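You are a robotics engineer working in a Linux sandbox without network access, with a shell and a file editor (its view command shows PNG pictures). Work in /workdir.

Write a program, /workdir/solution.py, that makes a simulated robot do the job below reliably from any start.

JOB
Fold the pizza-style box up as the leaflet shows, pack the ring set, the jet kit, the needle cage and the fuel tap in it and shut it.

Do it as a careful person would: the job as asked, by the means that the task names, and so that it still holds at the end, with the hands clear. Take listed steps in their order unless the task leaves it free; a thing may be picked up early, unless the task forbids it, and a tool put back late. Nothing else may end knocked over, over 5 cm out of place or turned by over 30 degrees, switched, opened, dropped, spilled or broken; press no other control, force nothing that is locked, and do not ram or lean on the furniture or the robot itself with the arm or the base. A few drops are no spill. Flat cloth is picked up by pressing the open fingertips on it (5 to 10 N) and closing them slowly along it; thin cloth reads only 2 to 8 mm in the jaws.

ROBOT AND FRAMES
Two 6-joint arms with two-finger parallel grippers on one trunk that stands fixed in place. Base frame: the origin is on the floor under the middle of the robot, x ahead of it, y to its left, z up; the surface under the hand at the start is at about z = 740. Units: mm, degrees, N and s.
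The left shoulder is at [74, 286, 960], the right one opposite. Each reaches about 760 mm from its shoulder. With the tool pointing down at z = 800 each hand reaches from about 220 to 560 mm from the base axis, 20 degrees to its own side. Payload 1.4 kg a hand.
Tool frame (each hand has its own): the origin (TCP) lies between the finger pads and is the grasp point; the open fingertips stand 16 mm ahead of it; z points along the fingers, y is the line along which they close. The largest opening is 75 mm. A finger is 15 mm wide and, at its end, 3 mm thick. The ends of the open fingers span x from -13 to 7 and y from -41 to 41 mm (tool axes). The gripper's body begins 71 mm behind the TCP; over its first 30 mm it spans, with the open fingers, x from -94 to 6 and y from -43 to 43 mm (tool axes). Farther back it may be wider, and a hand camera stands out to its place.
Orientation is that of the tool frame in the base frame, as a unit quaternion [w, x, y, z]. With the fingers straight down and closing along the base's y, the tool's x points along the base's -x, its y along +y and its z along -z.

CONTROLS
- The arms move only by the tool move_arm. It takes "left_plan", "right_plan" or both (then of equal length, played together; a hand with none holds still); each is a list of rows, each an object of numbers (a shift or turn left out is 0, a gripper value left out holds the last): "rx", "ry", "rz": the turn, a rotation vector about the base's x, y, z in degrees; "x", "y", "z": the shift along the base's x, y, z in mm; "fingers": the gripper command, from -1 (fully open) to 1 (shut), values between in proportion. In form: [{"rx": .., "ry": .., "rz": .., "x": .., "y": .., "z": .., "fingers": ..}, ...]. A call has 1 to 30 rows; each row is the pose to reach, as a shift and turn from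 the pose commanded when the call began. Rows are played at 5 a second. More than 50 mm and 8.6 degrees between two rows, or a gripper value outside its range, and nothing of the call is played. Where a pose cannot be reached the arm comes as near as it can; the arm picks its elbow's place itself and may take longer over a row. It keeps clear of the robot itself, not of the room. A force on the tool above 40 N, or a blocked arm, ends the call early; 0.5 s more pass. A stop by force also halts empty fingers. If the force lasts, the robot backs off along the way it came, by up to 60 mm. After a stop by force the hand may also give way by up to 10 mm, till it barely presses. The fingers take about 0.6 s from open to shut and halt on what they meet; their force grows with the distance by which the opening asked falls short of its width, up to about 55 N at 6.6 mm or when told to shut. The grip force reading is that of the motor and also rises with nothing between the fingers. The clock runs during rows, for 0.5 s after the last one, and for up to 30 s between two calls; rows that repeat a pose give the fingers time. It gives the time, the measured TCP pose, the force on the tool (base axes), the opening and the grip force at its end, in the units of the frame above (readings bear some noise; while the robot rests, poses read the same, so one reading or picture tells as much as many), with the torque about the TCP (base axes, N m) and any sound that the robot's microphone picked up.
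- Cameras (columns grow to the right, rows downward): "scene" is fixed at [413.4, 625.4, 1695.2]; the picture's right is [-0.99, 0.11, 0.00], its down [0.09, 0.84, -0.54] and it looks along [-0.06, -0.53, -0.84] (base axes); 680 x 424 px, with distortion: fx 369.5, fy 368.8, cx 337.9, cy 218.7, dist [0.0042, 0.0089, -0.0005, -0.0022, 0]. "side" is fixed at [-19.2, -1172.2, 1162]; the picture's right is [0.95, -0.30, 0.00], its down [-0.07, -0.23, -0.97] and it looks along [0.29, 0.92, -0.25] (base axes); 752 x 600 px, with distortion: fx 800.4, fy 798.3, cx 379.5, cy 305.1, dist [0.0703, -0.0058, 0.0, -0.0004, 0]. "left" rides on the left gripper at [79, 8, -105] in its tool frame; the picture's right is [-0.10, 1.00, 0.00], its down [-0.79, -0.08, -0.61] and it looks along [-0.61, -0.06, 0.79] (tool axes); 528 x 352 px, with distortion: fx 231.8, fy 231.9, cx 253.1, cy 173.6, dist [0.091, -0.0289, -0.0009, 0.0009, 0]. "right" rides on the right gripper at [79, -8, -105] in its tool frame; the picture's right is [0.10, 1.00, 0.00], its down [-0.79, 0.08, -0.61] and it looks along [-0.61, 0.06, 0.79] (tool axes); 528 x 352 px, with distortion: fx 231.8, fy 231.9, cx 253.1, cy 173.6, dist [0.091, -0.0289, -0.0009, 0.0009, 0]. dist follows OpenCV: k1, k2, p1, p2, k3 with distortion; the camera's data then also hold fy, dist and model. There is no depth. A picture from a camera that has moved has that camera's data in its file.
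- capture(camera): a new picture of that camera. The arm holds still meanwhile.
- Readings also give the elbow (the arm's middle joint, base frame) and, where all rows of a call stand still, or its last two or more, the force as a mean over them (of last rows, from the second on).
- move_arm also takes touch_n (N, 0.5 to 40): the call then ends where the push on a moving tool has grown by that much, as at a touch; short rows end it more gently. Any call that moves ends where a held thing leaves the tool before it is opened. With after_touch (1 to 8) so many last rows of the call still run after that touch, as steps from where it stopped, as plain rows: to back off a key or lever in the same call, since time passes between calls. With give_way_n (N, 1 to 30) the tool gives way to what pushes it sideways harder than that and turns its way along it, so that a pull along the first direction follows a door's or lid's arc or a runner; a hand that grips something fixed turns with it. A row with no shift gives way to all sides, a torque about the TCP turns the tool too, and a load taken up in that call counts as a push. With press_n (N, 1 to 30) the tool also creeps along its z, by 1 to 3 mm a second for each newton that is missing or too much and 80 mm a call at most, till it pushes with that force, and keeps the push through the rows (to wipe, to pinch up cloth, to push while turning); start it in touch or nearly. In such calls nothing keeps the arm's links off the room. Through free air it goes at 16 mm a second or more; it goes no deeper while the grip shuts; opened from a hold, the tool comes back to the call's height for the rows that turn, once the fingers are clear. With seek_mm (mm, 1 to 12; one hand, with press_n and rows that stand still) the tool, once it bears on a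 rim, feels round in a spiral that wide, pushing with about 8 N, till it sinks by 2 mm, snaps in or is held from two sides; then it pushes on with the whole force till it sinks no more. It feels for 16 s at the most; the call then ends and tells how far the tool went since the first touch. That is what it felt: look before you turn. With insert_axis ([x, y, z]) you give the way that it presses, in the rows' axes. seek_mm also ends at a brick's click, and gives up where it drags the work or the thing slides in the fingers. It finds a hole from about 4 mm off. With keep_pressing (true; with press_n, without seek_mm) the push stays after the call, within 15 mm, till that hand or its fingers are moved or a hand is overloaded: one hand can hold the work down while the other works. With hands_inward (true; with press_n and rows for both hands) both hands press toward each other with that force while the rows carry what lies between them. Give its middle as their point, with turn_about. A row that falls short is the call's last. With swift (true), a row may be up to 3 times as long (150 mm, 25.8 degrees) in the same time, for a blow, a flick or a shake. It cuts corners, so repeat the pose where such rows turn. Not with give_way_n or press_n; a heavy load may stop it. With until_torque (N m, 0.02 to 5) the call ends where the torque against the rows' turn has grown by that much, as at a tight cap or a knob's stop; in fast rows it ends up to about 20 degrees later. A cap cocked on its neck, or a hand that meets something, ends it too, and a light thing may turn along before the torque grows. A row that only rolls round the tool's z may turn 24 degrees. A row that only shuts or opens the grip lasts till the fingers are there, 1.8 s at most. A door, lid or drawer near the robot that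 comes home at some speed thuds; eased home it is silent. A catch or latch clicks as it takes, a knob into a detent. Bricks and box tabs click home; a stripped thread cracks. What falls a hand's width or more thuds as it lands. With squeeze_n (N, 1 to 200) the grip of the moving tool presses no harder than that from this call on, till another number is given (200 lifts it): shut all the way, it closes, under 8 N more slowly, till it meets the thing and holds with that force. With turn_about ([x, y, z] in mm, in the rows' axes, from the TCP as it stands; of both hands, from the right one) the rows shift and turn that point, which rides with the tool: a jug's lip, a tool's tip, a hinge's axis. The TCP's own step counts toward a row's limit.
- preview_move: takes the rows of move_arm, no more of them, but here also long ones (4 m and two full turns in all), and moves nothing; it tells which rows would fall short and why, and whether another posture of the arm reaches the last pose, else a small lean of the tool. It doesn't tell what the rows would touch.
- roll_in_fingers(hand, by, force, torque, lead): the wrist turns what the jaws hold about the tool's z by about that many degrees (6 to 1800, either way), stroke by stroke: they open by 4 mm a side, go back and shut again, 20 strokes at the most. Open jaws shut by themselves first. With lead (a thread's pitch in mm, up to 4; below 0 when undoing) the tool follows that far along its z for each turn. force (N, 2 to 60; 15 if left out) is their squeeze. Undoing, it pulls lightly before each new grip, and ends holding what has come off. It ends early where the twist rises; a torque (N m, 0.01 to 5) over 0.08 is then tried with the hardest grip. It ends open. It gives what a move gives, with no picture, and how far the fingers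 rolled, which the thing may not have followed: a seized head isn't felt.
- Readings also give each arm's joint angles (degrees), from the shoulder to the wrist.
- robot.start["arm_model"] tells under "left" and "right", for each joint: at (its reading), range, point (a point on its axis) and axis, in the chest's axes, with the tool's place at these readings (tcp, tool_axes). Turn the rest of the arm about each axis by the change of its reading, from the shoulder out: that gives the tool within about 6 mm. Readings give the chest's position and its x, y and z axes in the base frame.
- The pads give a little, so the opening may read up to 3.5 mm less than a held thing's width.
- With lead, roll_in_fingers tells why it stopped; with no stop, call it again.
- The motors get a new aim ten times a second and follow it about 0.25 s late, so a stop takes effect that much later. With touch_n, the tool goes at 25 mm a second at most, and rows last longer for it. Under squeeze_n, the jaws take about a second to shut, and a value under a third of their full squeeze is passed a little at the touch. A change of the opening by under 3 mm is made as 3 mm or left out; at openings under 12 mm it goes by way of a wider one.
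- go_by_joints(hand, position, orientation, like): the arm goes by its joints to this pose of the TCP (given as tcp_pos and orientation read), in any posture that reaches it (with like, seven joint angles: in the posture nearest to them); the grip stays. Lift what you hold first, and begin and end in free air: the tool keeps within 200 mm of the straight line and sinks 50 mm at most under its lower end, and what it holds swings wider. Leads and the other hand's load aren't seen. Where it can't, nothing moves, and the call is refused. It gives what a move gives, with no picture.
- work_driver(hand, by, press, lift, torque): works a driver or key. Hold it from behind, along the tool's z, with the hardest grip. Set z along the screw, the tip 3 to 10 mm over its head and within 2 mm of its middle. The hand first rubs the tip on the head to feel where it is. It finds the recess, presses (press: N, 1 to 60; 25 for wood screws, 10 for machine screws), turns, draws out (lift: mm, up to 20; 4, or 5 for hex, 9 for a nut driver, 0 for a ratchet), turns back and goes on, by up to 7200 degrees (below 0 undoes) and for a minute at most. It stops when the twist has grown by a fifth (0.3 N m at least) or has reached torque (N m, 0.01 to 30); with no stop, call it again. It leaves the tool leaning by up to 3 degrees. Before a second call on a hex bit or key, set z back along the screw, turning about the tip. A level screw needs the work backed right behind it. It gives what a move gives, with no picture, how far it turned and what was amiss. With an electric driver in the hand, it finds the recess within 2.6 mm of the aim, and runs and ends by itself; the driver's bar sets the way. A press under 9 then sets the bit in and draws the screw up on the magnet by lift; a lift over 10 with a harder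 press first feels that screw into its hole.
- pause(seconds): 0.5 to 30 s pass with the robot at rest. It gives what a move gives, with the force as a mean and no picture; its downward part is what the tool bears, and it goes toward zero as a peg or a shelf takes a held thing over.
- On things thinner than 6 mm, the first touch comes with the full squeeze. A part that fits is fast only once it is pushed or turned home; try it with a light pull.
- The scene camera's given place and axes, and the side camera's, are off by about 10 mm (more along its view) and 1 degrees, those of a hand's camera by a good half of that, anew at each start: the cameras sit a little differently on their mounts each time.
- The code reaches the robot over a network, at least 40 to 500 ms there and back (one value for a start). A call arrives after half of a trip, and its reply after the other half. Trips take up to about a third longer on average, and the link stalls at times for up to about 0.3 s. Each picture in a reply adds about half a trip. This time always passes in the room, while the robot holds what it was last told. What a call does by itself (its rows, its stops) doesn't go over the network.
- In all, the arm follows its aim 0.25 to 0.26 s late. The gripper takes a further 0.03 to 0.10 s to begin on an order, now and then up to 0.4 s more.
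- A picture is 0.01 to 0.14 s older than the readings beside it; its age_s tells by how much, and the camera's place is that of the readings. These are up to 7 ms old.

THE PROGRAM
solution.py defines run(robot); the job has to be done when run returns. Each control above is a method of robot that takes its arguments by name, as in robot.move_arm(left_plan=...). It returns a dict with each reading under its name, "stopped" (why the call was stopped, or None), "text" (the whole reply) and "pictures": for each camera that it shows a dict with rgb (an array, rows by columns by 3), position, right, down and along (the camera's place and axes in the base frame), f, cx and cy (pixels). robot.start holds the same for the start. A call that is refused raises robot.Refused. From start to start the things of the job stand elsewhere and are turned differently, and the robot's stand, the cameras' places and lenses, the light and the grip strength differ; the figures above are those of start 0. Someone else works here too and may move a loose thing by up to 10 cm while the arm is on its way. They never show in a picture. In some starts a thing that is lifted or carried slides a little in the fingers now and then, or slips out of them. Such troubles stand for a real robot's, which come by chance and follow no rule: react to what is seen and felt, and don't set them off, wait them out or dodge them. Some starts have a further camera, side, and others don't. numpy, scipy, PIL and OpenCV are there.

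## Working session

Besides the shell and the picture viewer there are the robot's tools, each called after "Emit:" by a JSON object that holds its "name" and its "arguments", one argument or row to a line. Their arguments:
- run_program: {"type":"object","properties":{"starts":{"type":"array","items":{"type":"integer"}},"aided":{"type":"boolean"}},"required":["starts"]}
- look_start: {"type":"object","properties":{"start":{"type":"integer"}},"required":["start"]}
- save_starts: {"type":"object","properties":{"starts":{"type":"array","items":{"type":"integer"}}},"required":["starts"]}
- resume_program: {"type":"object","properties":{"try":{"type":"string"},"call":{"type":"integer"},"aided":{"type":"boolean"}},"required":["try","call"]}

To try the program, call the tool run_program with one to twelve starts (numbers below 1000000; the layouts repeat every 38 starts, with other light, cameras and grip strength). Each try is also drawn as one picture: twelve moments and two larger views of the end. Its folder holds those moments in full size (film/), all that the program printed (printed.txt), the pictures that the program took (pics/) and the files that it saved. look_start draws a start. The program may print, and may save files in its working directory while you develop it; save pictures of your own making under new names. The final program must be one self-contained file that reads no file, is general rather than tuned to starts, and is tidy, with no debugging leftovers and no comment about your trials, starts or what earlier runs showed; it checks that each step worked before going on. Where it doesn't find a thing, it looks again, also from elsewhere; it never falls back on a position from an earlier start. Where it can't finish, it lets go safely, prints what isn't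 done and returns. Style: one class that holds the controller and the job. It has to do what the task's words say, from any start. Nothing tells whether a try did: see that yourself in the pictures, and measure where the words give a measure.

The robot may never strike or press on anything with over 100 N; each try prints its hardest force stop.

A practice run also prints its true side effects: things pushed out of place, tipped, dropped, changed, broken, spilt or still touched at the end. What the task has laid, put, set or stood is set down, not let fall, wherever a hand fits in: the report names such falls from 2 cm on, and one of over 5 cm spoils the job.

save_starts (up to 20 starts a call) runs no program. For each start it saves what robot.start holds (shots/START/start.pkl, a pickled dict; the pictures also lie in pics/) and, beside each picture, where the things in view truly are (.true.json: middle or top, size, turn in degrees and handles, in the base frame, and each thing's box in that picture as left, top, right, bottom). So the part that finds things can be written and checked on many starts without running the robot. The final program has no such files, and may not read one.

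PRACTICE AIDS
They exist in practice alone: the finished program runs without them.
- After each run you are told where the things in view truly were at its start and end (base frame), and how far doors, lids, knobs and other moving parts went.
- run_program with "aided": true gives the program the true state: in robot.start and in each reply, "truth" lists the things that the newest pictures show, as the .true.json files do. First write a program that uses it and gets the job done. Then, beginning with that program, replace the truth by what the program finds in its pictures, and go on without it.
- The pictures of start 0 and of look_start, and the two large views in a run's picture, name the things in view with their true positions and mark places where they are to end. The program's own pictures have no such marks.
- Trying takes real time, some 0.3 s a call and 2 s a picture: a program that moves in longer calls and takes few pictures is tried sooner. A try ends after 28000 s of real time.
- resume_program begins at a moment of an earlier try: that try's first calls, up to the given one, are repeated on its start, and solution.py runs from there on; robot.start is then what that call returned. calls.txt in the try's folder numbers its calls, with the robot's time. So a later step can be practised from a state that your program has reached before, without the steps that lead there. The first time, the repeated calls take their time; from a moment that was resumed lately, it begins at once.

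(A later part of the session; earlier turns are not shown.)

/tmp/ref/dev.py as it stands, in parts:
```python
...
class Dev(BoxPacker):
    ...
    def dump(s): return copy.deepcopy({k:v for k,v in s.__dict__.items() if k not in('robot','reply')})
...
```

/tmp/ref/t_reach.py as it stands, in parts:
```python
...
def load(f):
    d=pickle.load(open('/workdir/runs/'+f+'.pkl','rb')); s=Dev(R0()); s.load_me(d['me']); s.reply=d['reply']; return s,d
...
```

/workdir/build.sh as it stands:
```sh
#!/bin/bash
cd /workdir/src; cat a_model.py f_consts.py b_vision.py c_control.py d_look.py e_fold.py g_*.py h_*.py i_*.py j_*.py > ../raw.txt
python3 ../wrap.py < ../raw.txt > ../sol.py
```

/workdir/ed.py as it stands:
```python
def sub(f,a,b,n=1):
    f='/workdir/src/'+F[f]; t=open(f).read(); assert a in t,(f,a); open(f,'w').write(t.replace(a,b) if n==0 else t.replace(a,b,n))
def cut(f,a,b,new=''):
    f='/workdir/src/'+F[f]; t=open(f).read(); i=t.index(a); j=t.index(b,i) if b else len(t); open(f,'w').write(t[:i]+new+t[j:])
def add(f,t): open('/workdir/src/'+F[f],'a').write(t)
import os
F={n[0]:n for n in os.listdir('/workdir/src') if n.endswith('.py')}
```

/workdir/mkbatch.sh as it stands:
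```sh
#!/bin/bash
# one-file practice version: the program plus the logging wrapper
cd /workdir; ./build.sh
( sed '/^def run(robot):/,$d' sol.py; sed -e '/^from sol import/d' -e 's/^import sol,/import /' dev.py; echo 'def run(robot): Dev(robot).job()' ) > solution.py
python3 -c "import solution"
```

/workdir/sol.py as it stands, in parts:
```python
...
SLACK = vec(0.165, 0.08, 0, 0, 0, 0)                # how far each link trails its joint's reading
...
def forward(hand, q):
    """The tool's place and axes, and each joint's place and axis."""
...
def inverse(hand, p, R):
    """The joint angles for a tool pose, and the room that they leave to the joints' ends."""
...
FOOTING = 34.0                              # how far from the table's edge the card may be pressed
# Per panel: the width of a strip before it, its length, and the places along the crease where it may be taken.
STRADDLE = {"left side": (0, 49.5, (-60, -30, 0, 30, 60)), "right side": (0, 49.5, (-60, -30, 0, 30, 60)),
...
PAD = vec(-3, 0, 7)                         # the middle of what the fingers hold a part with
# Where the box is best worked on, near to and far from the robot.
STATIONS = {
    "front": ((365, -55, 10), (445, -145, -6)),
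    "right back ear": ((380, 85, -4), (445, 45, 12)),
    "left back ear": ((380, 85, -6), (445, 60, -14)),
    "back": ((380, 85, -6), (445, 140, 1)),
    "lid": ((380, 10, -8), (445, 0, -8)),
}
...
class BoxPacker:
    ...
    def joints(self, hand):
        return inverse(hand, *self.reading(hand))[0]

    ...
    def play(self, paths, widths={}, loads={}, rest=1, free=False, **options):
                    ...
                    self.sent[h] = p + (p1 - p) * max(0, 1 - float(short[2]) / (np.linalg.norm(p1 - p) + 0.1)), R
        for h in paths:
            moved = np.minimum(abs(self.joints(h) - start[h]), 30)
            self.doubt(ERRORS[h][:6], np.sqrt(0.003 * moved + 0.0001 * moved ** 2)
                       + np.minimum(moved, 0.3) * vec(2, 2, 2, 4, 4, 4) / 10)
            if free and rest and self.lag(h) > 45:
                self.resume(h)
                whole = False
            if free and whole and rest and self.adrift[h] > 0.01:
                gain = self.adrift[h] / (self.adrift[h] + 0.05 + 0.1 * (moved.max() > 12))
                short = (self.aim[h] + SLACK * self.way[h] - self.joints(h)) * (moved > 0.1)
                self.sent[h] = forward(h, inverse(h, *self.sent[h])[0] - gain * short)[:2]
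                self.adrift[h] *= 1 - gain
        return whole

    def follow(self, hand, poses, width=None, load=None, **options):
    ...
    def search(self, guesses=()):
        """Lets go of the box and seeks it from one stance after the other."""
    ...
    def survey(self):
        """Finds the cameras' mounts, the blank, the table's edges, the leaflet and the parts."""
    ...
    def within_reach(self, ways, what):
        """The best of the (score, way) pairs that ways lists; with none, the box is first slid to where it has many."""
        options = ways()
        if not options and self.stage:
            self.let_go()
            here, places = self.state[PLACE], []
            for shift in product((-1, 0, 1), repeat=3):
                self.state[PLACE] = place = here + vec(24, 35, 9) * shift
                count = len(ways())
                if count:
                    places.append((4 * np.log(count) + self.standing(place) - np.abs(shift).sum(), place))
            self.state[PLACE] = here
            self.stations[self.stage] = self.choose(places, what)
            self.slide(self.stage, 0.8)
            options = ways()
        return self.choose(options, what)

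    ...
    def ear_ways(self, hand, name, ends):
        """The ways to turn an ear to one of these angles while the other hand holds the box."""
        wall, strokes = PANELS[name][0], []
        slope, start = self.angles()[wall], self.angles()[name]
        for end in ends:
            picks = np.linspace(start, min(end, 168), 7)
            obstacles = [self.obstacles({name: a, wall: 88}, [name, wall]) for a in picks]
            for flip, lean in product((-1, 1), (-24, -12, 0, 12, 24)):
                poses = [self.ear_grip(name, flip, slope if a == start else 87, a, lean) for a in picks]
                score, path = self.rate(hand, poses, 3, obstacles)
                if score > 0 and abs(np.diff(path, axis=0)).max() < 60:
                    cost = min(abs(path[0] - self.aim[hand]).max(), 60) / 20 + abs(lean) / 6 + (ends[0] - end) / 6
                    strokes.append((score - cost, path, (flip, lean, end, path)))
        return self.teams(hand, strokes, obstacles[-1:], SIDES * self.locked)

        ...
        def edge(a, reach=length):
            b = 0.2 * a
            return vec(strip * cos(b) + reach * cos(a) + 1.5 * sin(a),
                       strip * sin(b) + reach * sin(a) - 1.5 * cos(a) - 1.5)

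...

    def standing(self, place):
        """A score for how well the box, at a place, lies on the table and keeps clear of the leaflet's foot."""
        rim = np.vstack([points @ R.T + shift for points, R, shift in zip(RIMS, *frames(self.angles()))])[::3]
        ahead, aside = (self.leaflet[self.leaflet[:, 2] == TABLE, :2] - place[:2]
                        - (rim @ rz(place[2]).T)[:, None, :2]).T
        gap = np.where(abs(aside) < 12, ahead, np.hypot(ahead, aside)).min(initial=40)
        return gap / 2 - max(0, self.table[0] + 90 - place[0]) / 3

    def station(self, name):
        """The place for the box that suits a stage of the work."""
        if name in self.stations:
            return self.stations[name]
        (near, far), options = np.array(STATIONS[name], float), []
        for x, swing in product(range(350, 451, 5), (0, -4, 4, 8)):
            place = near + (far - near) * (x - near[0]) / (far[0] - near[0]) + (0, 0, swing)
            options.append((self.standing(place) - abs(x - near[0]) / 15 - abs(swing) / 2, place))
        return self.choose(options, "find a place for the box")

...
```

```bash
cd /workdir; python3 - <<'E'
from ed import *
sub('e','''                if score > 0 and abs(np.diff(path, axis=0)).max() < 60:''','''                if score > 0 and abs(np.diff(path, axis=0)).max() < 60 and min(q[2] for q in path) > BENT:''')
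sub('f','''# Per panel: the width''','''BENT = 45.0                                 # the least angle of the elbow joint at which a hand can turn an ear
# Per panel: the width''')
sub('f','''    "right back ear": ((380, 85, -4), (445, 45, 12)),''','''    "right back ear": ((380, 85, -4), (445, 65, 22), 90),''')
sub('f','''(445, -145, -6)),''','''(445, -145, -6), 90),''')
sub('f','''(445, 60, -14)),''','''(445, 60, -14), 90),''')
sub('f','''(445, 140, 1)),''','''(445, 140, 1), 112),''')
sub('f','''(445, 0, -8)),''','''(445, 0, -8), 90),''')
sub('f','''# Where the box is best worked on, near to and far from the robot.''','''# Where the box is best worked on, near to and far from the robot, and how far from the table's edge.''')
sub('i','''    def standing(self, place):
        """A score for how well the box, at a place, lies on the table and keeps clear of the leaflet's foot."""''','''    def standing(self, place, station):
        """A score for how well the box, at a station's place, lies on the table and clear of the leaflet's foot."""''')
sub('i','''self.table[0] + 90 - place[0]''','''self.table[0] + STATIONS[station][2] - place[0]''')
sub('i','''np.array(STATIONS[name], float), []''','''np.array(STATIONS[name][:2], float), []''')
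sub('i','''self.standing(place) - abs''','''self.standing(place, name) - abs''')
sub('e','''self.standing(place) - np.abs''','''self.standing(place, self.stage) - np.abs''')
sub('c','''            if free and whole and rest and self.adrift[h] > 0.01:
                gain = self.adrift[h] / (self.adrift[h] + 0.05 + 0.1 * (moved.max() > 12))
                short = (self.aim[h] + SLACK * self.way[h] - self.joints(h)) * (moved > 0.1)
                self.sent[h] = forward(h, inverse(h, *self.sent[h])[0] - gain * short)[:2]
                self.adrift[h] *= 1 - gain
        return whole
''','''            if free and whole and rest and self.adrift[h]:
                self.realign(h, moved)
        return whole

    def realign(self, hand, moved):
        """After a move through free air, learns from the joints that moved what the robot takes for its command."""
        gain = self.adrift[hand] / (self.adrift[hand] + 0.05 + 0.1 * (moved.max() > 12))
        most = 1 + 3 * np.sqrt(self.adrift[hand])
        short = np.clip(self.aim[hand] + SLACK * self.way[hand] - self.joints(hand), -most, most) * (moved > 0.1)
        self.sent[hand] = forward(hand, inverse(hand, *self.sent[hand])[0] - gain * short)[:2]
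        self.adrift[hand] = max(self.adrift[hand] * (1 - gain), 0.012)
''')
E
./build.sh; diff raw.txt sol.py | grep -c '^<'; grep -n "standing(\|STATIONS" sol.py; python3 - <<'E'
import pickle,glob,re,os
# table files for the dry runs, from the latest real surveys
for f in sorted(glob.glob('/workdir/runs/0[78][0-9]_start*/survey.pkl')):
    s=pickle.load(open(f,'rb'))[0]; n=int(re.search(r'start(\d+)',f)[1])%38
    if len(s['leaflet']): pickle.dump({k:s[k] for k in ('table','leaflet','room')},open(f'/workdir/v/tab{n}.pkl','wb'))
print(len(glob.glob('/workdir/v/tab*.pkl')))
E
ls shots | tr '\n' ' '
```

```text
47
262:STATIONS = {
1162:                    places.append((4 * np.log(count) + self.standing(place, self.stage) - np.abs(shift).sum(), place))
1959:    def standing(self, place, station):
1965:        return gap / 2 - max(0, self.table[0] + STATIONS[station][2] - place[0]) / 3
1971:        (near, far), options = np.array(STATIONS[name][:2], float), []
1974:            options.append((self.standing(place, name) - abs(x - near[0]) / 15 - abs(swing) / 2, place))
0 1 10 11 12 13 14 15 16 17 18 19 2 20 21 22 23 24 25 26 27 28 29 3 30 31 32 33 34 35 36 37 4 5 6 7 8 9 Traceback (most recent call last):
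  File "<stdin>", line 5, in <module>
KeyError: 'room'
```

```bash
cd /workdir; OMP_NUM_THREADS=1 python3 sim.py $(seq 0 37) 2>&1 | cut -c1-230
```

```text
0 26s MARK retire [380. 10. -8.] 646 ['END ok'] !!=[]
1 25s MARK retire [380. 10. -8.] 627 ['END ok'] !!=[]
2 25s MARK retire [380. 10. -8.] 647 ['END ok'] !!=[]
3 24s MARK retire [380. 10. -8.] 639 ['END ok'] !!=[]
4 26s MARK retire [380. 10. -8.] 620 ['END ok'] !!=[]
5 27s MARK retire [380. 10. -8.] 647 ['END ok'] !!=[]
6 27s MARK retire [380. 10. -8.] 667 ['END ok'] !!=[]
7 25s MARK retire [380. 10. -8.] 616 ['END ok'] !!=[]
8 25s MARK retire [380. 10. -8.] 642 ['END ok'] !!=[]
9 25s MARK retire [380. 10. -8.] 648 ['END ok'] !!=[]
10 25s MARK retire [380. 10. -8.] 658 ['END ok'] !!=[]
11 25s MARK retire [380. 10. -8.] 635 ['END ok'] !!=[]
12 25s MARK retire [380. 10. -8.] 650 ['END ok'] !!=[]
13 28s MARK retire [380. 10. -8.] 662 ['END ok'] !!=[]
14 26s MARK retire [380. 10. -8.] 635 ['END ok'] !!=[]
15 25s MARK retire [420. 3.8 -8. ] 703 ['END ok'] !!=[]
16 24s MARK retire [380. 10. -8.] 645 ['END ok'] !!=[]
17 24s MARK retire [380. 10. -8.] 652 ['END ok'] !!=[]
18 26s MARK retire [380. 10. -8.] 646 ['END ok'] !!=[]
19 25s MARK retire [380. 10. -8.] 646 ['END ok'] !!=[]
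20 24s MARK retire [380. 10. -8.] 635 ['END ok'] !!=[]
21 24s MARK retire [380. 10. -8.] 633 ['END ok'] !!=[]
22 25s MARK retire [380. 10. -8.] 641 ['END ok'] !!=[]
23 25s MARK retire [380. 10. -8.] 641 ['END ok'] !!=[]
24 26s MARK retire [380. 10. -8.] 651 ['END ok'] !!=[]
25 25s MARK retire [380. 10. -8.] 642 ['END ok'] !!=[]
26 23s MARK retire [380. 10. -8.] 661 ['END ok'] !!=[]
27 22s MARK retire [380. 10. -8.] 636 ['END ok'] !!=[]
28 23s MARK retire [380. 10. -8.] 623 ['END ok'] !!=[]
29 24s MARK retire [380. 10. -8.] 656 ['END ok'] !!=[]
30 28s MARK retire [380. 10. -8.] 695 ['END ok'] !!=[]
31 25s MARK retire [380. 10. -8.] 644 ['END ok'] !!=[]
32 23s MARK retire [380. 10. -8.] 657 ['END ok'] !!=[]
33 22s MARK retire [380. 10. -8.] 632 ['END ok'] !!=[]
34 24s MARK retire [380. 10. -8.] 640 ['END ok'] !!=[]
35 25s MARK retire [380. 10. -8.] 655 ['END ok'] !!=[]
36 23s MARK retire [380. 10. -8.] 636 ['END ok'] !!=[]
37 22s MARK retire [380. 10. -8.] 635 ['END ok'] !!=[]
```

```bash
cd /workdir; python3 - <<'E'
import pickle,glob,re,os
for f in sorted(glob.glob('/workdir/runs/0[78][0-9]_start*/survey.pkl')):
    s=pickle.load(open(f,'rb'))[0]; n=int(re.search(r'start(\d+)',f)[1])%38
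    if len(s['leaflet']): pickle.dump({k:s[k] for k in ('table','leaflet','room') if k in s},open(f'/workdir/v/tab{n}.pkl','wb'))
print(len(glob.glob('/workdir/v/tab*.pkl')))
E
OMP_NUM_THREADS=1 python3 sim.py 1 2 15 17 20 21 37 3 9 11 14 27 29 30 34 13 16 31 32 36 26 35 2>&1 | cut -c1-230; grep -E "MARK|choose (reach|move)" /tmp/d15/log.txt | cut -c1-120
```

```text
38
1 24s MARK retire [380. 10. -8.] 627 ['END ok'] !!=[]
2 25s MARK retire [380. 10. -8.] 647 ['END ok'] !!=[]
15 26s MARK retire [420. 3.8 -8. ] 705 ['END ok'] !!=[]
17 26s MARK retire [380. 10. -8.] 691 ['END ok'] !!=[]
20 25s MARK retire [380. 10. -8.] 636 ['END ok'] !!=[]
21 26s MARK retire [380. 10. -8.] 652 ['END ok'] !!=[]
37 24s MARK retire [385. 9.2 -8. ] 655 ['END ok'] !!=[]
3 26s MARK retire [380. 10. -8.] 639 ['END ok'] !!=[]
9 26s MARK retire [380. 10. -8.] 648 ['END ok'] !!=[]
11 26s MARK retire [380. 10. -8.] 635 ['END ok'] !!=[]
14 27s MARK retire [380. 10. -8.] 638 ['END ok'] !!=[]
27 26s MARK retire [380. 10. -8.] 652 ['END ok'] !!=[]
29 24s MARK retire [380. 10. -8.] 659 ['END ok'] !!=[]
30 25s MARK retire [380. 10. -8.] 679 ['END ok'] !!=[]
34 24s MARK retire [380. 10. -8.] 642 ['END ok'] !!=[]
13 26s MARK retire [380. 10. -8.] 639 ['END ok'] !!=[]
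16 26s MARK retire [350. 14.6 -8. ] 666 ['END ok'] !!=[]
31 24s MARK retire [380. 10. -8.] 649 ['END ok'] !!=[]
32 26s MARK retire [380. 10. -8.] 659 ['END ok'] !!=[]
36 26s MARK retire [380. 10. -8.] 637 ['END ok'] !!=[]
26 25s MARK retire [380. 10. -8.] 650 ['END ok'] !!=[]
35 25s MARK retire [380. 10. -8.] 643 ['END ok'] !!=[]
MARK survey [545. 153. 25.] 2
MARK clear_way [545. 153. 25.] 65
choose reach the left side 8 12.7 left 1 -10 60 33
choose reach the left side 7 14.8 left 1 -20 60 40
choose reach the left side 4 14.4 left 1 -20 60 33
choose reach the left side 4 12.0 left 1 -20 30 26
choose move the box 46 41.3 left left side 0 1
choose reach the right side 36 17.3 right -1 0 0 40
choose reach the right side 39 20.8 right -1 0 0 40
choose reach the right side 38 20.0 right -1 0 30 40
MARK fold_sides [420. -116.9 -1. ] 163
choose reach the right front ear 8 26.4 (1, 0, np.float64(143.1875))
choose reach the left front ear 10 26.4 (1, 0, np.float64(143.1875))
MARK turn_front_ears [420. -116.9 -1. ] 215
choose reach the wall top 2 9.6 right 1 -20 0 40
choose reach the front wall with both hands 24 35.4 [1 0 -25]
choose reach the front wall with both hands 18 36.3 [1 0 56] left side
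MARK fold_front [420. -116.9 -1. ] 304
choose move the box 127 40.2 left left side 0 1
choose reach the right back ear 7 28.2 (-1, 0, np.float64(176.0)) left side
choose move the box 108 39.7 left left side 0 1
choose reach the left back ear 5 25.9 (-1, -12, np.float64(176.0)) right side
MARK turn_back_ears [420. 69.6 -10.9] 395
choose move the box 173 39.8 left left side 0 1
choose reach the lid flap 12 17.3 left -1 0 0 40
choose reach the lid flap 13 20.8 left -1 0 0 40
choose reach the lid flap 14 20.5 left -1 0 0 40
choose reach the left lid wing 27 15.7 left 1 10 0 40
choose reach the left lid wing 27 18.0 left 1 0 0 33
choose reach the left lid wing 26 17.8 left 1 0 0 33
choose reach the right lid wing 27 17.3 left -1 0 0 40
choose reach the right lid wing 27 20.8 left -1 0 0 40
choose reach the right lid wing 26 20.5 left -1 0 0 40
MARK fold_wings [445. 140. 1.] 524
choose move the box 147 40.8 left left side 0 1
choose reach the lid's flap 1 9.0 1 -30 0
MARK lift_lid [420. 3.8 -8. ] 575
MARK pack_parts [420. 3.8 -8. ] 677
MARK shut [420. 3.8 -8. ] 700
MARK retire [420. 3.8 -8. ] 705
```

```bash
cd /workdir; cp sol.py ref_sol.py; ./mkbatch.sh
```

```text
(no output)
```

Emit:
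{"name": "run_program", "arguments": {
  "starts": [243,281,245,249,227,229,230,212,213,214,215,216],
  "aided": true
}}

```text
start 243: the program ran to its end; ended at 1152 s after 569 calls; force stops 2, the hardest at 40 N; side effects: none; picture: runs/086_start243/film.png
truly, at the start (base frame, mm): pizza-style box middle [545.0, 153.0, 741.0], turned 25.0 degrees; ring set middle [615.0, -118.0, 749.0], turned -4.0 degrees; pizza-style box inside top [544.0, 154.0, 743.0], turned 25.0 degrees; jet kit middle [454.0, -241.0, 750.0], turned -73.0 degrees; needle cage middle [433.0, -134.0, 750.0], turned 39.0 degrees; fuel tap middle [559.0, -221.0, 750.0], turned -25.0 degrees; pizza-style box left side middle [445.0, 105.0, 741.0], turned to 0.0 degrees (shut 90.0, open 0.0); pizza-style box left back ear middle [395.0, 210.0, 741.0], turned to 0.0 degrees (shut 90.0, open 0.0); pizza-style box left front ear middle [495.0, -1.0, 741.0], turned to -0.0 degrees (shut 90.0, open 0.0); pizza-style box left lid wing middle [355.0, 318.0, 741.0], turned to 0.0 degrees (shut 90.0, open 0.0); pizza-style box back wall middle [495.0, 258.0, 741.0], turned to -0.0 degrees (shut 90.0, open 0.0); pizza-style box front wall middle [595.0, 48.0, 741.0], turned to -0.0 degrees (shut 90.0, open 0.0); pizza-style box lid middle [448.0, 358.0, 741.0], turned to -0.0 degrees (shut 90.0, open 0.0); pizza-style box wall top middle [607.0, 22.0, 741.0], turned to -0.0 degrees (shut 90.0, open 0.0); pizza-style box inner wall middle [619.0, -2.0, 741.0], turned to 0.0 degrees (shut 90.0, open 0.0); pizza-style box right side middle [646.0, 200.0, 741.0], turned to 0.0 degrees (shut 90.0, open 0.0)
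truly, at the end (base frame, mm): pizza-style box middle [432.0, -13.0, 741.0], turned -9.0 degrees; ring set middle [409.0, 38.0, 752.0], turned -9.0 degrees; pizza-style box inside top [432.0, -12.0, 743.0], turned -9.0 degrees; needle cage middle [476.0, 28.0, 753.0], turned 80.0 degrees; fuel tap middle [464.0, -41.0, 753.0], turned 81.0 degrees; pizza-style box wall top middle [418.0, -101.0, 791.0], turned to 87.9 degrees (shut 90.0, open 0.0); pizza-style box left back ear middle [387.0, 83.0, 766.0], turned to 89.5 degrees (shut 90.0, open 0.0); pizza-style box left front ear middle [361.0, -91.0, 766.0], turned to 89.6 degrees (shut 90.0, open 0.0); pizza-style box front wall middle [417.0, -104.0, 766.0], turned to 89.4 degrees (shut 90.0, open 0.0); pizza-style box inner wall middle [418.0, -97.0, 767.0], turned to 91.3 degrees (shut 90.0, open 0.0); pizza-style box lid flap middle [419.0, -93.0, 772.0], turned to 87.5 degrees (shut 90.0, open 0.0); pizza-style box back wall middle [447.0, 78.0, 766.0], turned to 87.4 degrees (shut 90.0, open 0.0); pizza-style box right front ear middle [474.0, -110.0, 766.0], turned to 89.6 degrees (shut 90.0, open 0.0); pizza-style box right back ear middle [504.0, 64.0, 766.0], turned to 89.4 degrees (shut 90.0, open 0.0); pizza-style box left lid wing middle [352.0, 3.0, 772.0], turned to 90.5 degrees (shut 90.0, open 0.0); pizza-style box left side middle [346.0, 1.0, 766.0], turned to 89.6 degrees (shut 90.0, open 0.0)
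truly, parts that move: pizza-style box left side turns from 90 (shut) to 0 (open) degrees: 0 at the start, 0 to 135.9 on the way, 89.6 at the end; pizza-style box left back ear turns from 90 (shut) to 0 (open) degrees: 0 at the start, -2.8 to 165 on the way, 89.5 at the end; pizza-style box left front ear turns from 90 (shut) to 0 (open) degrees: -0 at the start, -2.9 to 142.6 on the way, 89.6 at the end; pizza-style box left lid wing turns from 90 (shut) to 0 (open) degrees: 0 at the start, 0 to 166.5 on the way, 90.5 at the end; pizza-style box back wall turns from 90 (shut) to 0 (open) degrees: -0 at the start, -1.6 to 90.6 on the way, 87.4 at the end; pizza-style box front wall turns from 90 (shut) to 0 (open) degrees: -0 at the start, -0.2 to 91.9 on the way, 89.4 at the end; pizza-style box lid turns from 90 (shut) to 0 (open) degrees: -0 at the start, -0.5 to 92.6 on the way, 92.1 at the end; pizza-style box wall top turns from 90 (shut) to 0 (open) degrees: -0 at the start, -0.1 to 92.8 on the way, 87.9 at the end

start 281: the program ran to its end; ended at 1180 s after 448 calls; force stops 1, the hardest at 43 N; side effects: none; picture: runs/086_start281/film.png
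truly, at the start (base frame, mm): pizza-style box middle [545.0, 153.0, 741.0], turned 25.0 degrees; ring set middle [615.0, -118.0, 749.0], turned -4.0 degrees; pizza-style box inside top [544.0, 154.0, 743.0], turned 25.0 degrees; jet kit middle [454.0, -241.0, 750.0], turned -73.0 degrees; needle cage middle [433.0, -134.0, 750.0], turned 39.0 degrees; fuel tap middle [559.0, -221.0, 750.0], turned -25.0 degrees; pizza-style box left back ear middle [395.0, 210.0, 741.0], turned to 0.0 degrees (shut 90.0, open 0.0); pizza-style box left side middle [445.0, 105.0, 741.0], turned to 0.0 degrees (shut 90.0, open 0.0); pizza-style box left lid wing middle [355.0, 318.0, 741.0], turned to 0.0 degrees (shut 90.0, open 0.0); pizza-style box back wall middle [495.0, 258.0, 741.0], turned to -0.0 degrees (shut 90.0, open 0.0); pizza-style box left front ear middle [495.0, -1.0, 741.0], turned to -0.0 degrees (shut 90.0, open 0.0); pizza-style box lid middle [448.0, 358.0, 741.0], turned to -0.0 degrees (shut 90.0, open 0.0); pizza-style box front wall middle [595.0, 48.0, 741.0], turned to -0.0 degrees (shut 90.0, open 0.0); pizza-style box wall top middle [607.0, 22.0, 741.0], turned to -0.0 degrees (shut 90.0, open 0.0); pizza-style box lid flap middle [402.0, 454.0, 741.0], turned to 0.0 degrees (shut 90.0, open 0.0); pizza-style box right back ear middle [596.0, 305.0, 741.0], turned to 0.0 degrees (shut 90.0, open 0.0)
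truly, at the end (base frame, mm): pizza-style box middle [430.0, 3.0, 741.0], turned -7.0 degrees; ring set middle [405.0, 48.0, 752.0], turned 81.0 degrees; pizza-style box inside top [430.0, 5.0, 743.0], turned -7.0 degrees; jet kit middle [393.0, -20.0, 753.0], turned 82.0 degrees; needle cage middle [474.0, 43.0, 753.0], turned 83.0 degrees; fuel tap middle [461.0, -22.0, 753.0], turned 83.0 degrees; pizza-style box left back ear middle [381.0, 98.0, 766.0], turned to 89.4 degrees (shut 90.0, open 0.0); pizza-style box back wall middle [441.0, 95.0, 766.0], turned to 87.4 degrees (shut 90.0, open 0.0); pizza-style box wall top middle [420.0, -85.0, 791.0], turned to 89.8 degrees (shut 90.0, open 0.0); pizza-style box left front ear middle [363.0, -78.0, 766.0], turned to 89.6 degrees (shut 90.0, open 0.0); pizza-style box front wall middle [419.0, -88.0, 766.0], turned to 89.4 degrees (shut 90.0, open 0.0); pizza-style box inner wall middle [420.0, -81.0, 766.0], turned to 89.4 degrees (shut 90.0, open 0.0); pizza-style box lid flap middle [421.0, -76.0, 772.0], turned to 87.5 degrees (shut 90.0, open 0.0); pizza-style box right front ear middle [476.0, -91.0, 766.0], turned to 89.6 degrees (shut 90.0, open 0.0); pizza-style box right back ear middle [499.0, 84.0, 766.0], turned to 89.4 degrees (shut 90.0, open 0.0); pizza-style box left lid wing middle [348.0, 17.0, 772.0], turned to 87.9 degrees (shut 90.0, open 0.0)
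truly, parts that move: pizza-style box left back ear turns from 90 (shut) to 0 (open) degrees: 0 at the start, -2.4 to 164.9 on the way, 89.4 at the end; pizza-style box left side turns from 90 (shut) to 0 (open) degrees: 0 at the start, 0 to 135.6 on the way, 89.2 at the end; pizza-style box left lid wing turns from 90 (shut) to 0 (open) degrees: 0 at the start, 0 to 163.9 on the way, 87.9 at the end; pizza-style box back wall turns from 90 (shut) to 0 (open) degrees: -0 at the start, -1.1 to 90.5 on the way, 87.4 at the end; pizza-style box left front ear turns from 90 (shut) to 0 (open) degrees: -0 at the start, -2.4 to 143 on the way, 89.6 at the end; pizza-style box lid turns from 90 (shut) to 0 (open) degrees: -0 at the start, -1.1 to 93.4 on the way, 92 at the end; pizza-style box front wall turns from 90 (shut) to 0 (open) degrees: -0 at the start, -0.2 to 90.7 on the way, 89.4 at the end; pizza-style box wall top turns from 90 (shut) to 0 (open) degrees: -0 at the start, -0.1 to 91.1 on the way, 89.8 at the end

start 245: the program ran to its end; ended at 1168 s after 480 calls; force stops 1, the hardest at 40 N; side effects: none; picture: runs/086_start245/film.png
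truly, at the start (base frame, mm): pizza-style box middle [491.0, 259.0, 741.0], turned 25.0 degrees; ring set middle [432.0, -230.0, 749.0], turned 70.0 degrees; pizza-style box inside top [490.0, 261.0, 743.0], turned 25.0 degrees; jet kit middle [654.0, -24.0, 750.0], turned -87.0 degrees; needle cage middle [405.0, -73.0, 750.0], turned 97.0 degrees; fuel tap middle [551.0, -5.0, 750.0], turned -23.0 degrees; pizza-style box left side middle [390.0, 212.0, 741.0], turned to 0.0 degrees (shut 90.0, open 0.0); pizza-style box left front ear middle [440.0, 106.0, 741.0], turned to -0.0 degrees (shut 90.0, open 0.0); pizza-style box left back ear middle [341.0, 317.0, 741.0], turned to 0.0 degrees (shut 90.0, open 0.0); pizza-style box front wall middle [540.0, 154.0, 741.0], turned to -0.0 degrees (shut 90.0, open 0.0); pizza-style box wall top middle [552.0, 129.0, 741.0], turned to -0.0 degrees (shut 90.0, open 0.0); pizza-style box inner wall middle [564.0, 104.0, 741.0], turned to 0.0 degrees (shut 90.0, open 0.0); pizza-style box back wall middle [441.0, 364.0, 741.0], turned to -0.0 degrees (shut 90.0, open 0.0); pizza-style box left lid wing middle [301.0, 425.0, 741.0], turned to 0.0 degrees (shut 90.0, open 0.0); pizza-style box right side middle [591.0, 307.0, 741.0], turned to 0.0 degrees (shut 90.0, open 0.0); pizza-style box right front ear middle [641.0, 200.0, 741.0], turned to -0.0 degrees (shut 90.0, open 0.0)
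truly, at the end (base frame, mm): pizza-style box middle [373.0, 19.0, 741.0], turned -7.0 degrees; ring set middle [348.0, 62.0, 752.0], turned 84.0 degrees; pizza-style box inside top [373.0, 20.0, 743.0], turned -7.0 degrees; jet kit middle [336.0, 2.0, 753.0], turned -98.0 degrees; needle cage middle [415.0, 57.0, 753.0], turned 83.0 degrees; fuel tap middle [406.0, -8.0, 753.0], turned 84.0 degrees; pizza-style box left back ear middle [326.0, 113.0, 766.0], turned to 90.6 degrees (shut 90.0, open 0.0); pizza-style box back wall middle [385.0, 110.0, 766.0], turned to 88.5 degrees (shut 90.0, open 0.0); pizza-style box wall top middle [361.0, -69.0, 791.0], turned to 88.9 degrees (shut 90.0, open 0.0); pizza-style box front wall middle [361.0, -72.0, 766.0], turned to 89.4 degrees (shut 90.0, open 0.0); pizza-style box left front ear middle [305.0, -62.0, 766.0], turned to 89.6 degrees (shut 90.0, open 0.0); pizza-style box inner wall middle [362.0, -65.0, 766.0], turned to 90.3 degrees (shut 90.0, open 0.0); pizza-style box right front ear middle [418.0, -77.0, 766.0], turned to 89.6 degrees (shut 90.0, open 0.0); pizza-style box lid flap middle [363.0, -61.0, 764.0], turned to 86.3 degrees (shut 90.0, open 0.0); pizza-style box right back ear middle [443.0, 98.0, 766.0], turned to 90.8 degrees (shut 90.0, open 0.0); pizza-style box left lid wing middle [292.0, 33.0, 768.0], turned to 87.9 degrees (shut 90.0, open 0.0)
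truly, parts that move: pizza-style box left side turns from 90 (shut) to 0 (open) degrees: 0 at the start, 0 to 136.4 on the way, 89.6 at the end; pizza-style box left front ear turns from 90 (shut) to 0 (open) degrees: -0 at the start, -3 to 142.6 on the way, 89.6 at the end; pizza-style box left back ear turns from 90 (shut) to 0 (open) degrees: 0 at the start, -3 to 165.6 on the way, 90.6 at the end; pizza-style box front wall turns from 90 (shut) to 0 (open) degrees: -0 at the start, -0.4 to 91.1 on the way, 89.4 at the end; pizza-style box wall top turns from 90 (shut) to 0 (open) degrees: -0 at the start, -0.4 to 92.4 on the way, 88.9 at the end; pizza-style box inner wall turns from 90 (shut) to 0 (open) degrees: 0 at the start, -0.2 to 123.5 on the way, 90.3 at the end; pizza-style box back wall turns from 90 (shut) to 0 (open) degrees: -0 at the start, -1 to 90.5 on the way, 88.5 at the end; pizza-style box left lid wing turns from 90 (shut) to 0 (open) degrees: 0 at the start, 0 to 164.6 on the way, 87.9 at the end

start 249: the program ran to its end; ended at 970 s after 451 calls; force stops 3, the hardest at 40 N; side effects: none; picture: runs/086_start249/film.png
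truly, at the start (base frame, mm): pizza-style box middle [453.0, 88.0, 741.0], turned 12.0 degrees; ring set middle [415.0, -310.0, 749.0], turned -178.0 degrees; pizza-style box inside top [453.0, 89.0, 743.0], turned 12.0 degrees; jet kit middle [517.0, -365.0, 750.0], turned -152.0 degrees; needle cage middle [547.0, -222.0, 750.0], turned -173.0 degrees; fuel tap middle [711.0, -259.0, 750.0], turned -169.0 degrees; pizza-style box left side middle [345.0, 64.0, 741.0], turned to 0.0 degrees (shut 90.0, open 0.0); pizza-style box left back ear middle [320.0, 177.0, 741.0], turned to 0.0 degrees (shut 90.0, open 0.0); pizza-style box left front ear middle [370.0, -51.0, 741.0], turned to -0.0 degrees (shut 90.0, open 0.0); pizza-style box back wall middle [428.0, 201.0, 741.0], turned to -0.0 degrees (shut 90.0, open 0.0); pizza-style box front wall middle [478.0, -26.0, 741.0], turned to -0.0 degrees (shut 90.0, open 0.0); pizza-style box left lid wing middle [305.0, 291.0, 741.0], turned to 0.0 degrees (shut 90.0, open 0.0); pizza-style box wall top middle [484.0, -53.0, 741.0], turned to -0.0 degrees (shut 90.0, open 0.0); pizza-style box inner wall middle [490.0, -80.0, 741.0], turned to 0.0 degrees (shut 90.0, open 0.0); pizza-style box lid middle [404.0, 310.0, 741.0], turned to 0.0 degrees (shut 90.0, open 0.0); pizza-style box right side middle [562.0, 112.0, 741.0], turned to 0.0 degrees (shut 90.0, open 0.0)
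truly, at the end (base frame, mm): pizza-style box middle [386.0, 5.0, 741.0], turned -8.0 degrees; ring set middle [364.0, 50.0, 752.0], turned 172.0 degrees; pizza-style box inside top [386.0, 6.0, 743.0], turned -8.0 degrees; jet kit middle [351.0, -21.0, 753.0], turned -99.0 degrees; needle cage middle [427.0, 46.0, 753.0], turned -98.0 degrees; fuel tap middle [419.0, -22.0, 753.0], turned -97.0 degrees; pizza-style box left back ear middle [339.0, 100.0, 766.0], turned to 89.4 degrees (shut 90.0, open 0.0); pizza-style box wall top middle [374.0, -83.0, 791.0], turned to 88.1 degrees (shut 90.0, open 0.0); pizza-style box front wall middle [374.0, -86.0, 766.0], turned to 89.4 degrees (shut 90.0, open 0.0); pizza-style box back wall middle [398.0, 97.0, 766.0], turned to 87.3 degrees (shut 90.0, open 0.0); pizza-style box left front ear middle [317.0, -75.0, 766.0], turned to 89.6 degrees (shut 90.0, open 0.0); pizza-style box inner wall middle [375.0, -79.0, 767.0], turned to 91.1 degrees (shut 90.0, open 0.0); pizza-style box lid flap middle [375.0, -75.0, 775.0], turned to 88.2 degrees (shut 90.0, open 0.0); pizza-style box right front ear middle [431.0, -91.0, 766.0], turned to 89.6 degrees (shut 90.0, open 0.0); pizza-style box right back ear middle [456.0, 84.0, 766.0], turned to 89.4 degrees (shut 90.0, open 0.0); pizza-style box left lid wing middle [305.0, 19.0, 774.0], turned to 89.9 degrees (shut 90.0, open 0.0)
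truly, parts that move: pizza-style box left side turns from 90 (shut) to 0 (open) degrees: 0 at the start, 0 to 137.7 on the way, 89.6 at the end; pizza-style box left back ear turns from 90 (shut) to 0 (open) degrees: 0 at the start, -6 to 163.7 on the way, 89.4 at the end; pizza-style box left front ear turns from 90 (shut) to 0 (open) degrees: -0 at the start, -6.1 to 143.1 on the way, 89.6 at the end; pizza-style box back wall turns from 90 (shut) to 0 (open) degrees: -0 at the start, -0.9 to 90.6 on the way, 87.3 at the end; pizza-style box front wall turns from 90 (shut) to 0 (open) degrees: -0 at the start, -0.2 to 93.7 on the way, 89.4 at the end; pizza-style box left lid wing turns from 90 (shut) to 0 (open) degrees: 0 at the start, 0 to 164.2 on the way, 89.9 at the end; pizza-style box wall top turns from 90 (shut) to 0 (open) degrees: -0 at the start, -0.1 to 91.5 on the way, 88.1 at the end; pizza-style box inner wall turns from 90 (shut) to 0 (open) degrees: 0 at the start, -0.4 to 126.7 on the way, 91.1 at the end

start 227: the program ran to its end; ended at 956 s after 451 calls; force stops 3, the hardest at 40 N; side effects: none; picture: runs/086_start227/film.png
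truly, at the start (base frame, mm): pizza-style box middle [446.0, 150.0, 741.0], turned 25.0 degrees; ring set middle [378.0, -273.0, 749.0], turned 109.0 degrees; pizza-style box inside top [446.0, 151.0, 743.0], turned 25.0 degrees; jet kit middle [490.0, -278.0, 750.0], turned -127.0 degrees; needle cage middle [504.0, -154.0, 750.0], turned 136.0 degrees; fuel tap middle [626.0, -174.0, 750.0], turned 44.0 degrees; pizza-style box left side middle [346.0, 102.0, 741.0], turned to 0.0 degrees (shut 90.0, open 0.0); pizza-style box left front ear middle [397.0, -4.0, 741.0], turned to -0.0 degrees (shut 90.0, open 0.0); pizza-style box left back ear middle [296.0, 207.0, 741.0], turned to 0.0 degrees (shut 90.0, open 0.0); pizza-style box front wall middle [496.0, 45.0, 741.0], turned to -0.0 degrees (shut 90.0, open 0.0); pizza-style box wall top middle [508.0, 20.0, 741.0], turned to -0.0 degrees (shut 90.0, open 0.0); pizza-style box back wall middle [396.0, 255.0, 741.0], turned to -0.0 degrees (shut 90.0, open 0.0); pizza-style box inner wall middle [520.0, -5.0, 741.0], turned to 0.0 degrees (shut 90.0, open 0.0); pizza-style box left lid wing middle [256.0, 314.0, 741.0], turned to 0.0 degrees (shut 90.0, open 0.0); pizza-style box right side middle [547.0, 198.0, 741.0], turned to 0.0 degrees (shut 90.0, open 0.0); pizza-style box lid middle [349.0, 355.0, 741.0], turned to -0.0 degrees (shut 90.0, open 0.0)
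truly, at the end (base frame, mm): pizza-style box middle [380.0, 19.0, 741.0], turned -4.0 degrees; pizza-style box inside top [380.0, 21.0, 743.0], turned -4.0 degrees; jet kit middle [342.0, -8.0, 753.0], turned -95.0 degrees; needle cage middle [419.0, 58.0, 753.0], turned -94.0 degrees; fuel tap middle [413.0, -6.0, 753.0], turned 85.0 degrees; pizza-style box left back ear middle [328.0, 112.0, 766.0], turned to 89.4 degrees (shut 90.0, open 0.0); pizza-style box wall top middle [373.0, -69.0, 791.0], turned to 88.4 degrees (shut 90.0, open 0.0); pizza-style box back wall middle [387.0, 111.0, 766.0], turned to 87.3 degrees (shut 90.0, open 0.0); pizza-style box front wall middle [373.0, -73.0, 766.0], turned to 89.4 degrees (shut 90.0, open 0.0); pizza-style box left front ear middle [316.0, -65.0, 766.0], turned to 89.6 degrees (shut 90.0, open 0.0); pizza-style box inner wall middle [373.0, -66.0, 767.0], turned to 90.8 degrees (shut 90.0, open 0.0); pizza-style box lid flap middle [374.0, -61.0, 773.0], turned to 87.8 degrees (shut 90.0, open 0.0); pizza-style box right front ear middle [430.0, -74.0, 766.0], turned to 89.6 degrees (shut 90.0, open 0.0); pizza-style box right back ear middle [446.0, 102.0, 766.0], turned to 89.4 degrees (shut 90.0, open 0.0); pizza-style box left lid wing middle [299.0, 29.0, 773.0], turned to 91.2 degrees (shut 90.0, open 0.0); pizza-style box lid middle [380.0, 26.0, 792.0], turned to 91.7 degrees (shut 90.0, open 0.0)
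truly, parts that move: pizza-style box left side turns from 90 (shut) to 0 (open) degrees: 0 at the start, 0 to 136.2 on the way, 89.5 at the end; pizza-style box left front ear turns from 90 (shut) to 0 (open) degrees: -0 at the start, -2.6 to 142.5 on the way, 89.6 at the end; pizza-style box left back ear turns from 90 (shut) to 0 (open) degrees: 0 at the start, -2.5 to 165.5 on the way, 89.4 at the end; pizza-style box front wall turns from 90 (shut) to 0 (open) degrees: -0 at the start, -0.7 to 90.7 on the way, 89.4 at the end; pizza-style box wall top turns from 90 (shut) to 0 (open) degrees: -0 at the start, -0.1 to 91.5 on the way, 88.4 at the end; pizza-style box back wall turns from 90 (shut) to 0 (open) degrees: -0 at the start, -0.5 to 90.5 on the way, 87.3 at the end; pizza-style box inner wall turns from 90 (shut) to 0 (open) degrees: 0 at the start, -0.1 to 125.4 on the way, 90.8 at the end; pizza-style box left lid wing turns from 90 (shut) to 0 (open) degrees: 0 at the start, 0 to 166.6 on the way, 91.2 at the end

start 229: the program ran to its end; ended at 912 s after 410 calls; force stops 2, the hardest at 40 N; side effects: none; picture: runs/086_start229/film.png
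truly, at the start (base frame, mm): pizza-style box middle [498.0, 191.0, 741.0], turned 9.0 degrees; ring set middle [649.0, -201.0, 749.0], turned -97.0 degrees; pizza-style box inside top [498.0, 193.0, 743.0], turned 9.0 degrees; jet kit middle [582.0, -59.0, 750.0], turned -147.0 degrees; needle cage middle [517.0, -203.0, 750.0], turned -4.0 degrees; fuel tap middle [492.0, -397.0, 750.0], turned -176.0 degrees; pizza-style box left front ear middle [407.0, 57.0, 741.0], turned to -0.0 degrees (shut 90.0, open 0.0); pizza-style box left side middle [388.0, 173.0, 741.0], turned to 0.0 degrees (shut 90.0, open 0.0); pizza-style box left back ear middle [370.0, 287.0, 741.0], turned to 0.0 degrees (shut 90.0, open 0.0); pizza-style box front wall middle [517.0, 76.0, 741.0], turned to -0.0 degrees (shut 90.0, open 0.0); pizza-style box wall top middle [521.0, 49.0, 741.0], turned to -0.0 degrees (shut 90.0, open 0.0); pizza-style box inner wall middle [526.0, 21.0, 741.0], turned to 0.0 degrees (shut 90.0, open 0.0); pizza-style box back wall middle [480.0, 306.0, 741.0], turned to -0.0 degrees (shut 90.0, open 0.0); pizza-style box left lid wing middle [361.0, 402.0, 741.0], turned to 0.0 degrees (shut 90.0, open 0.0)
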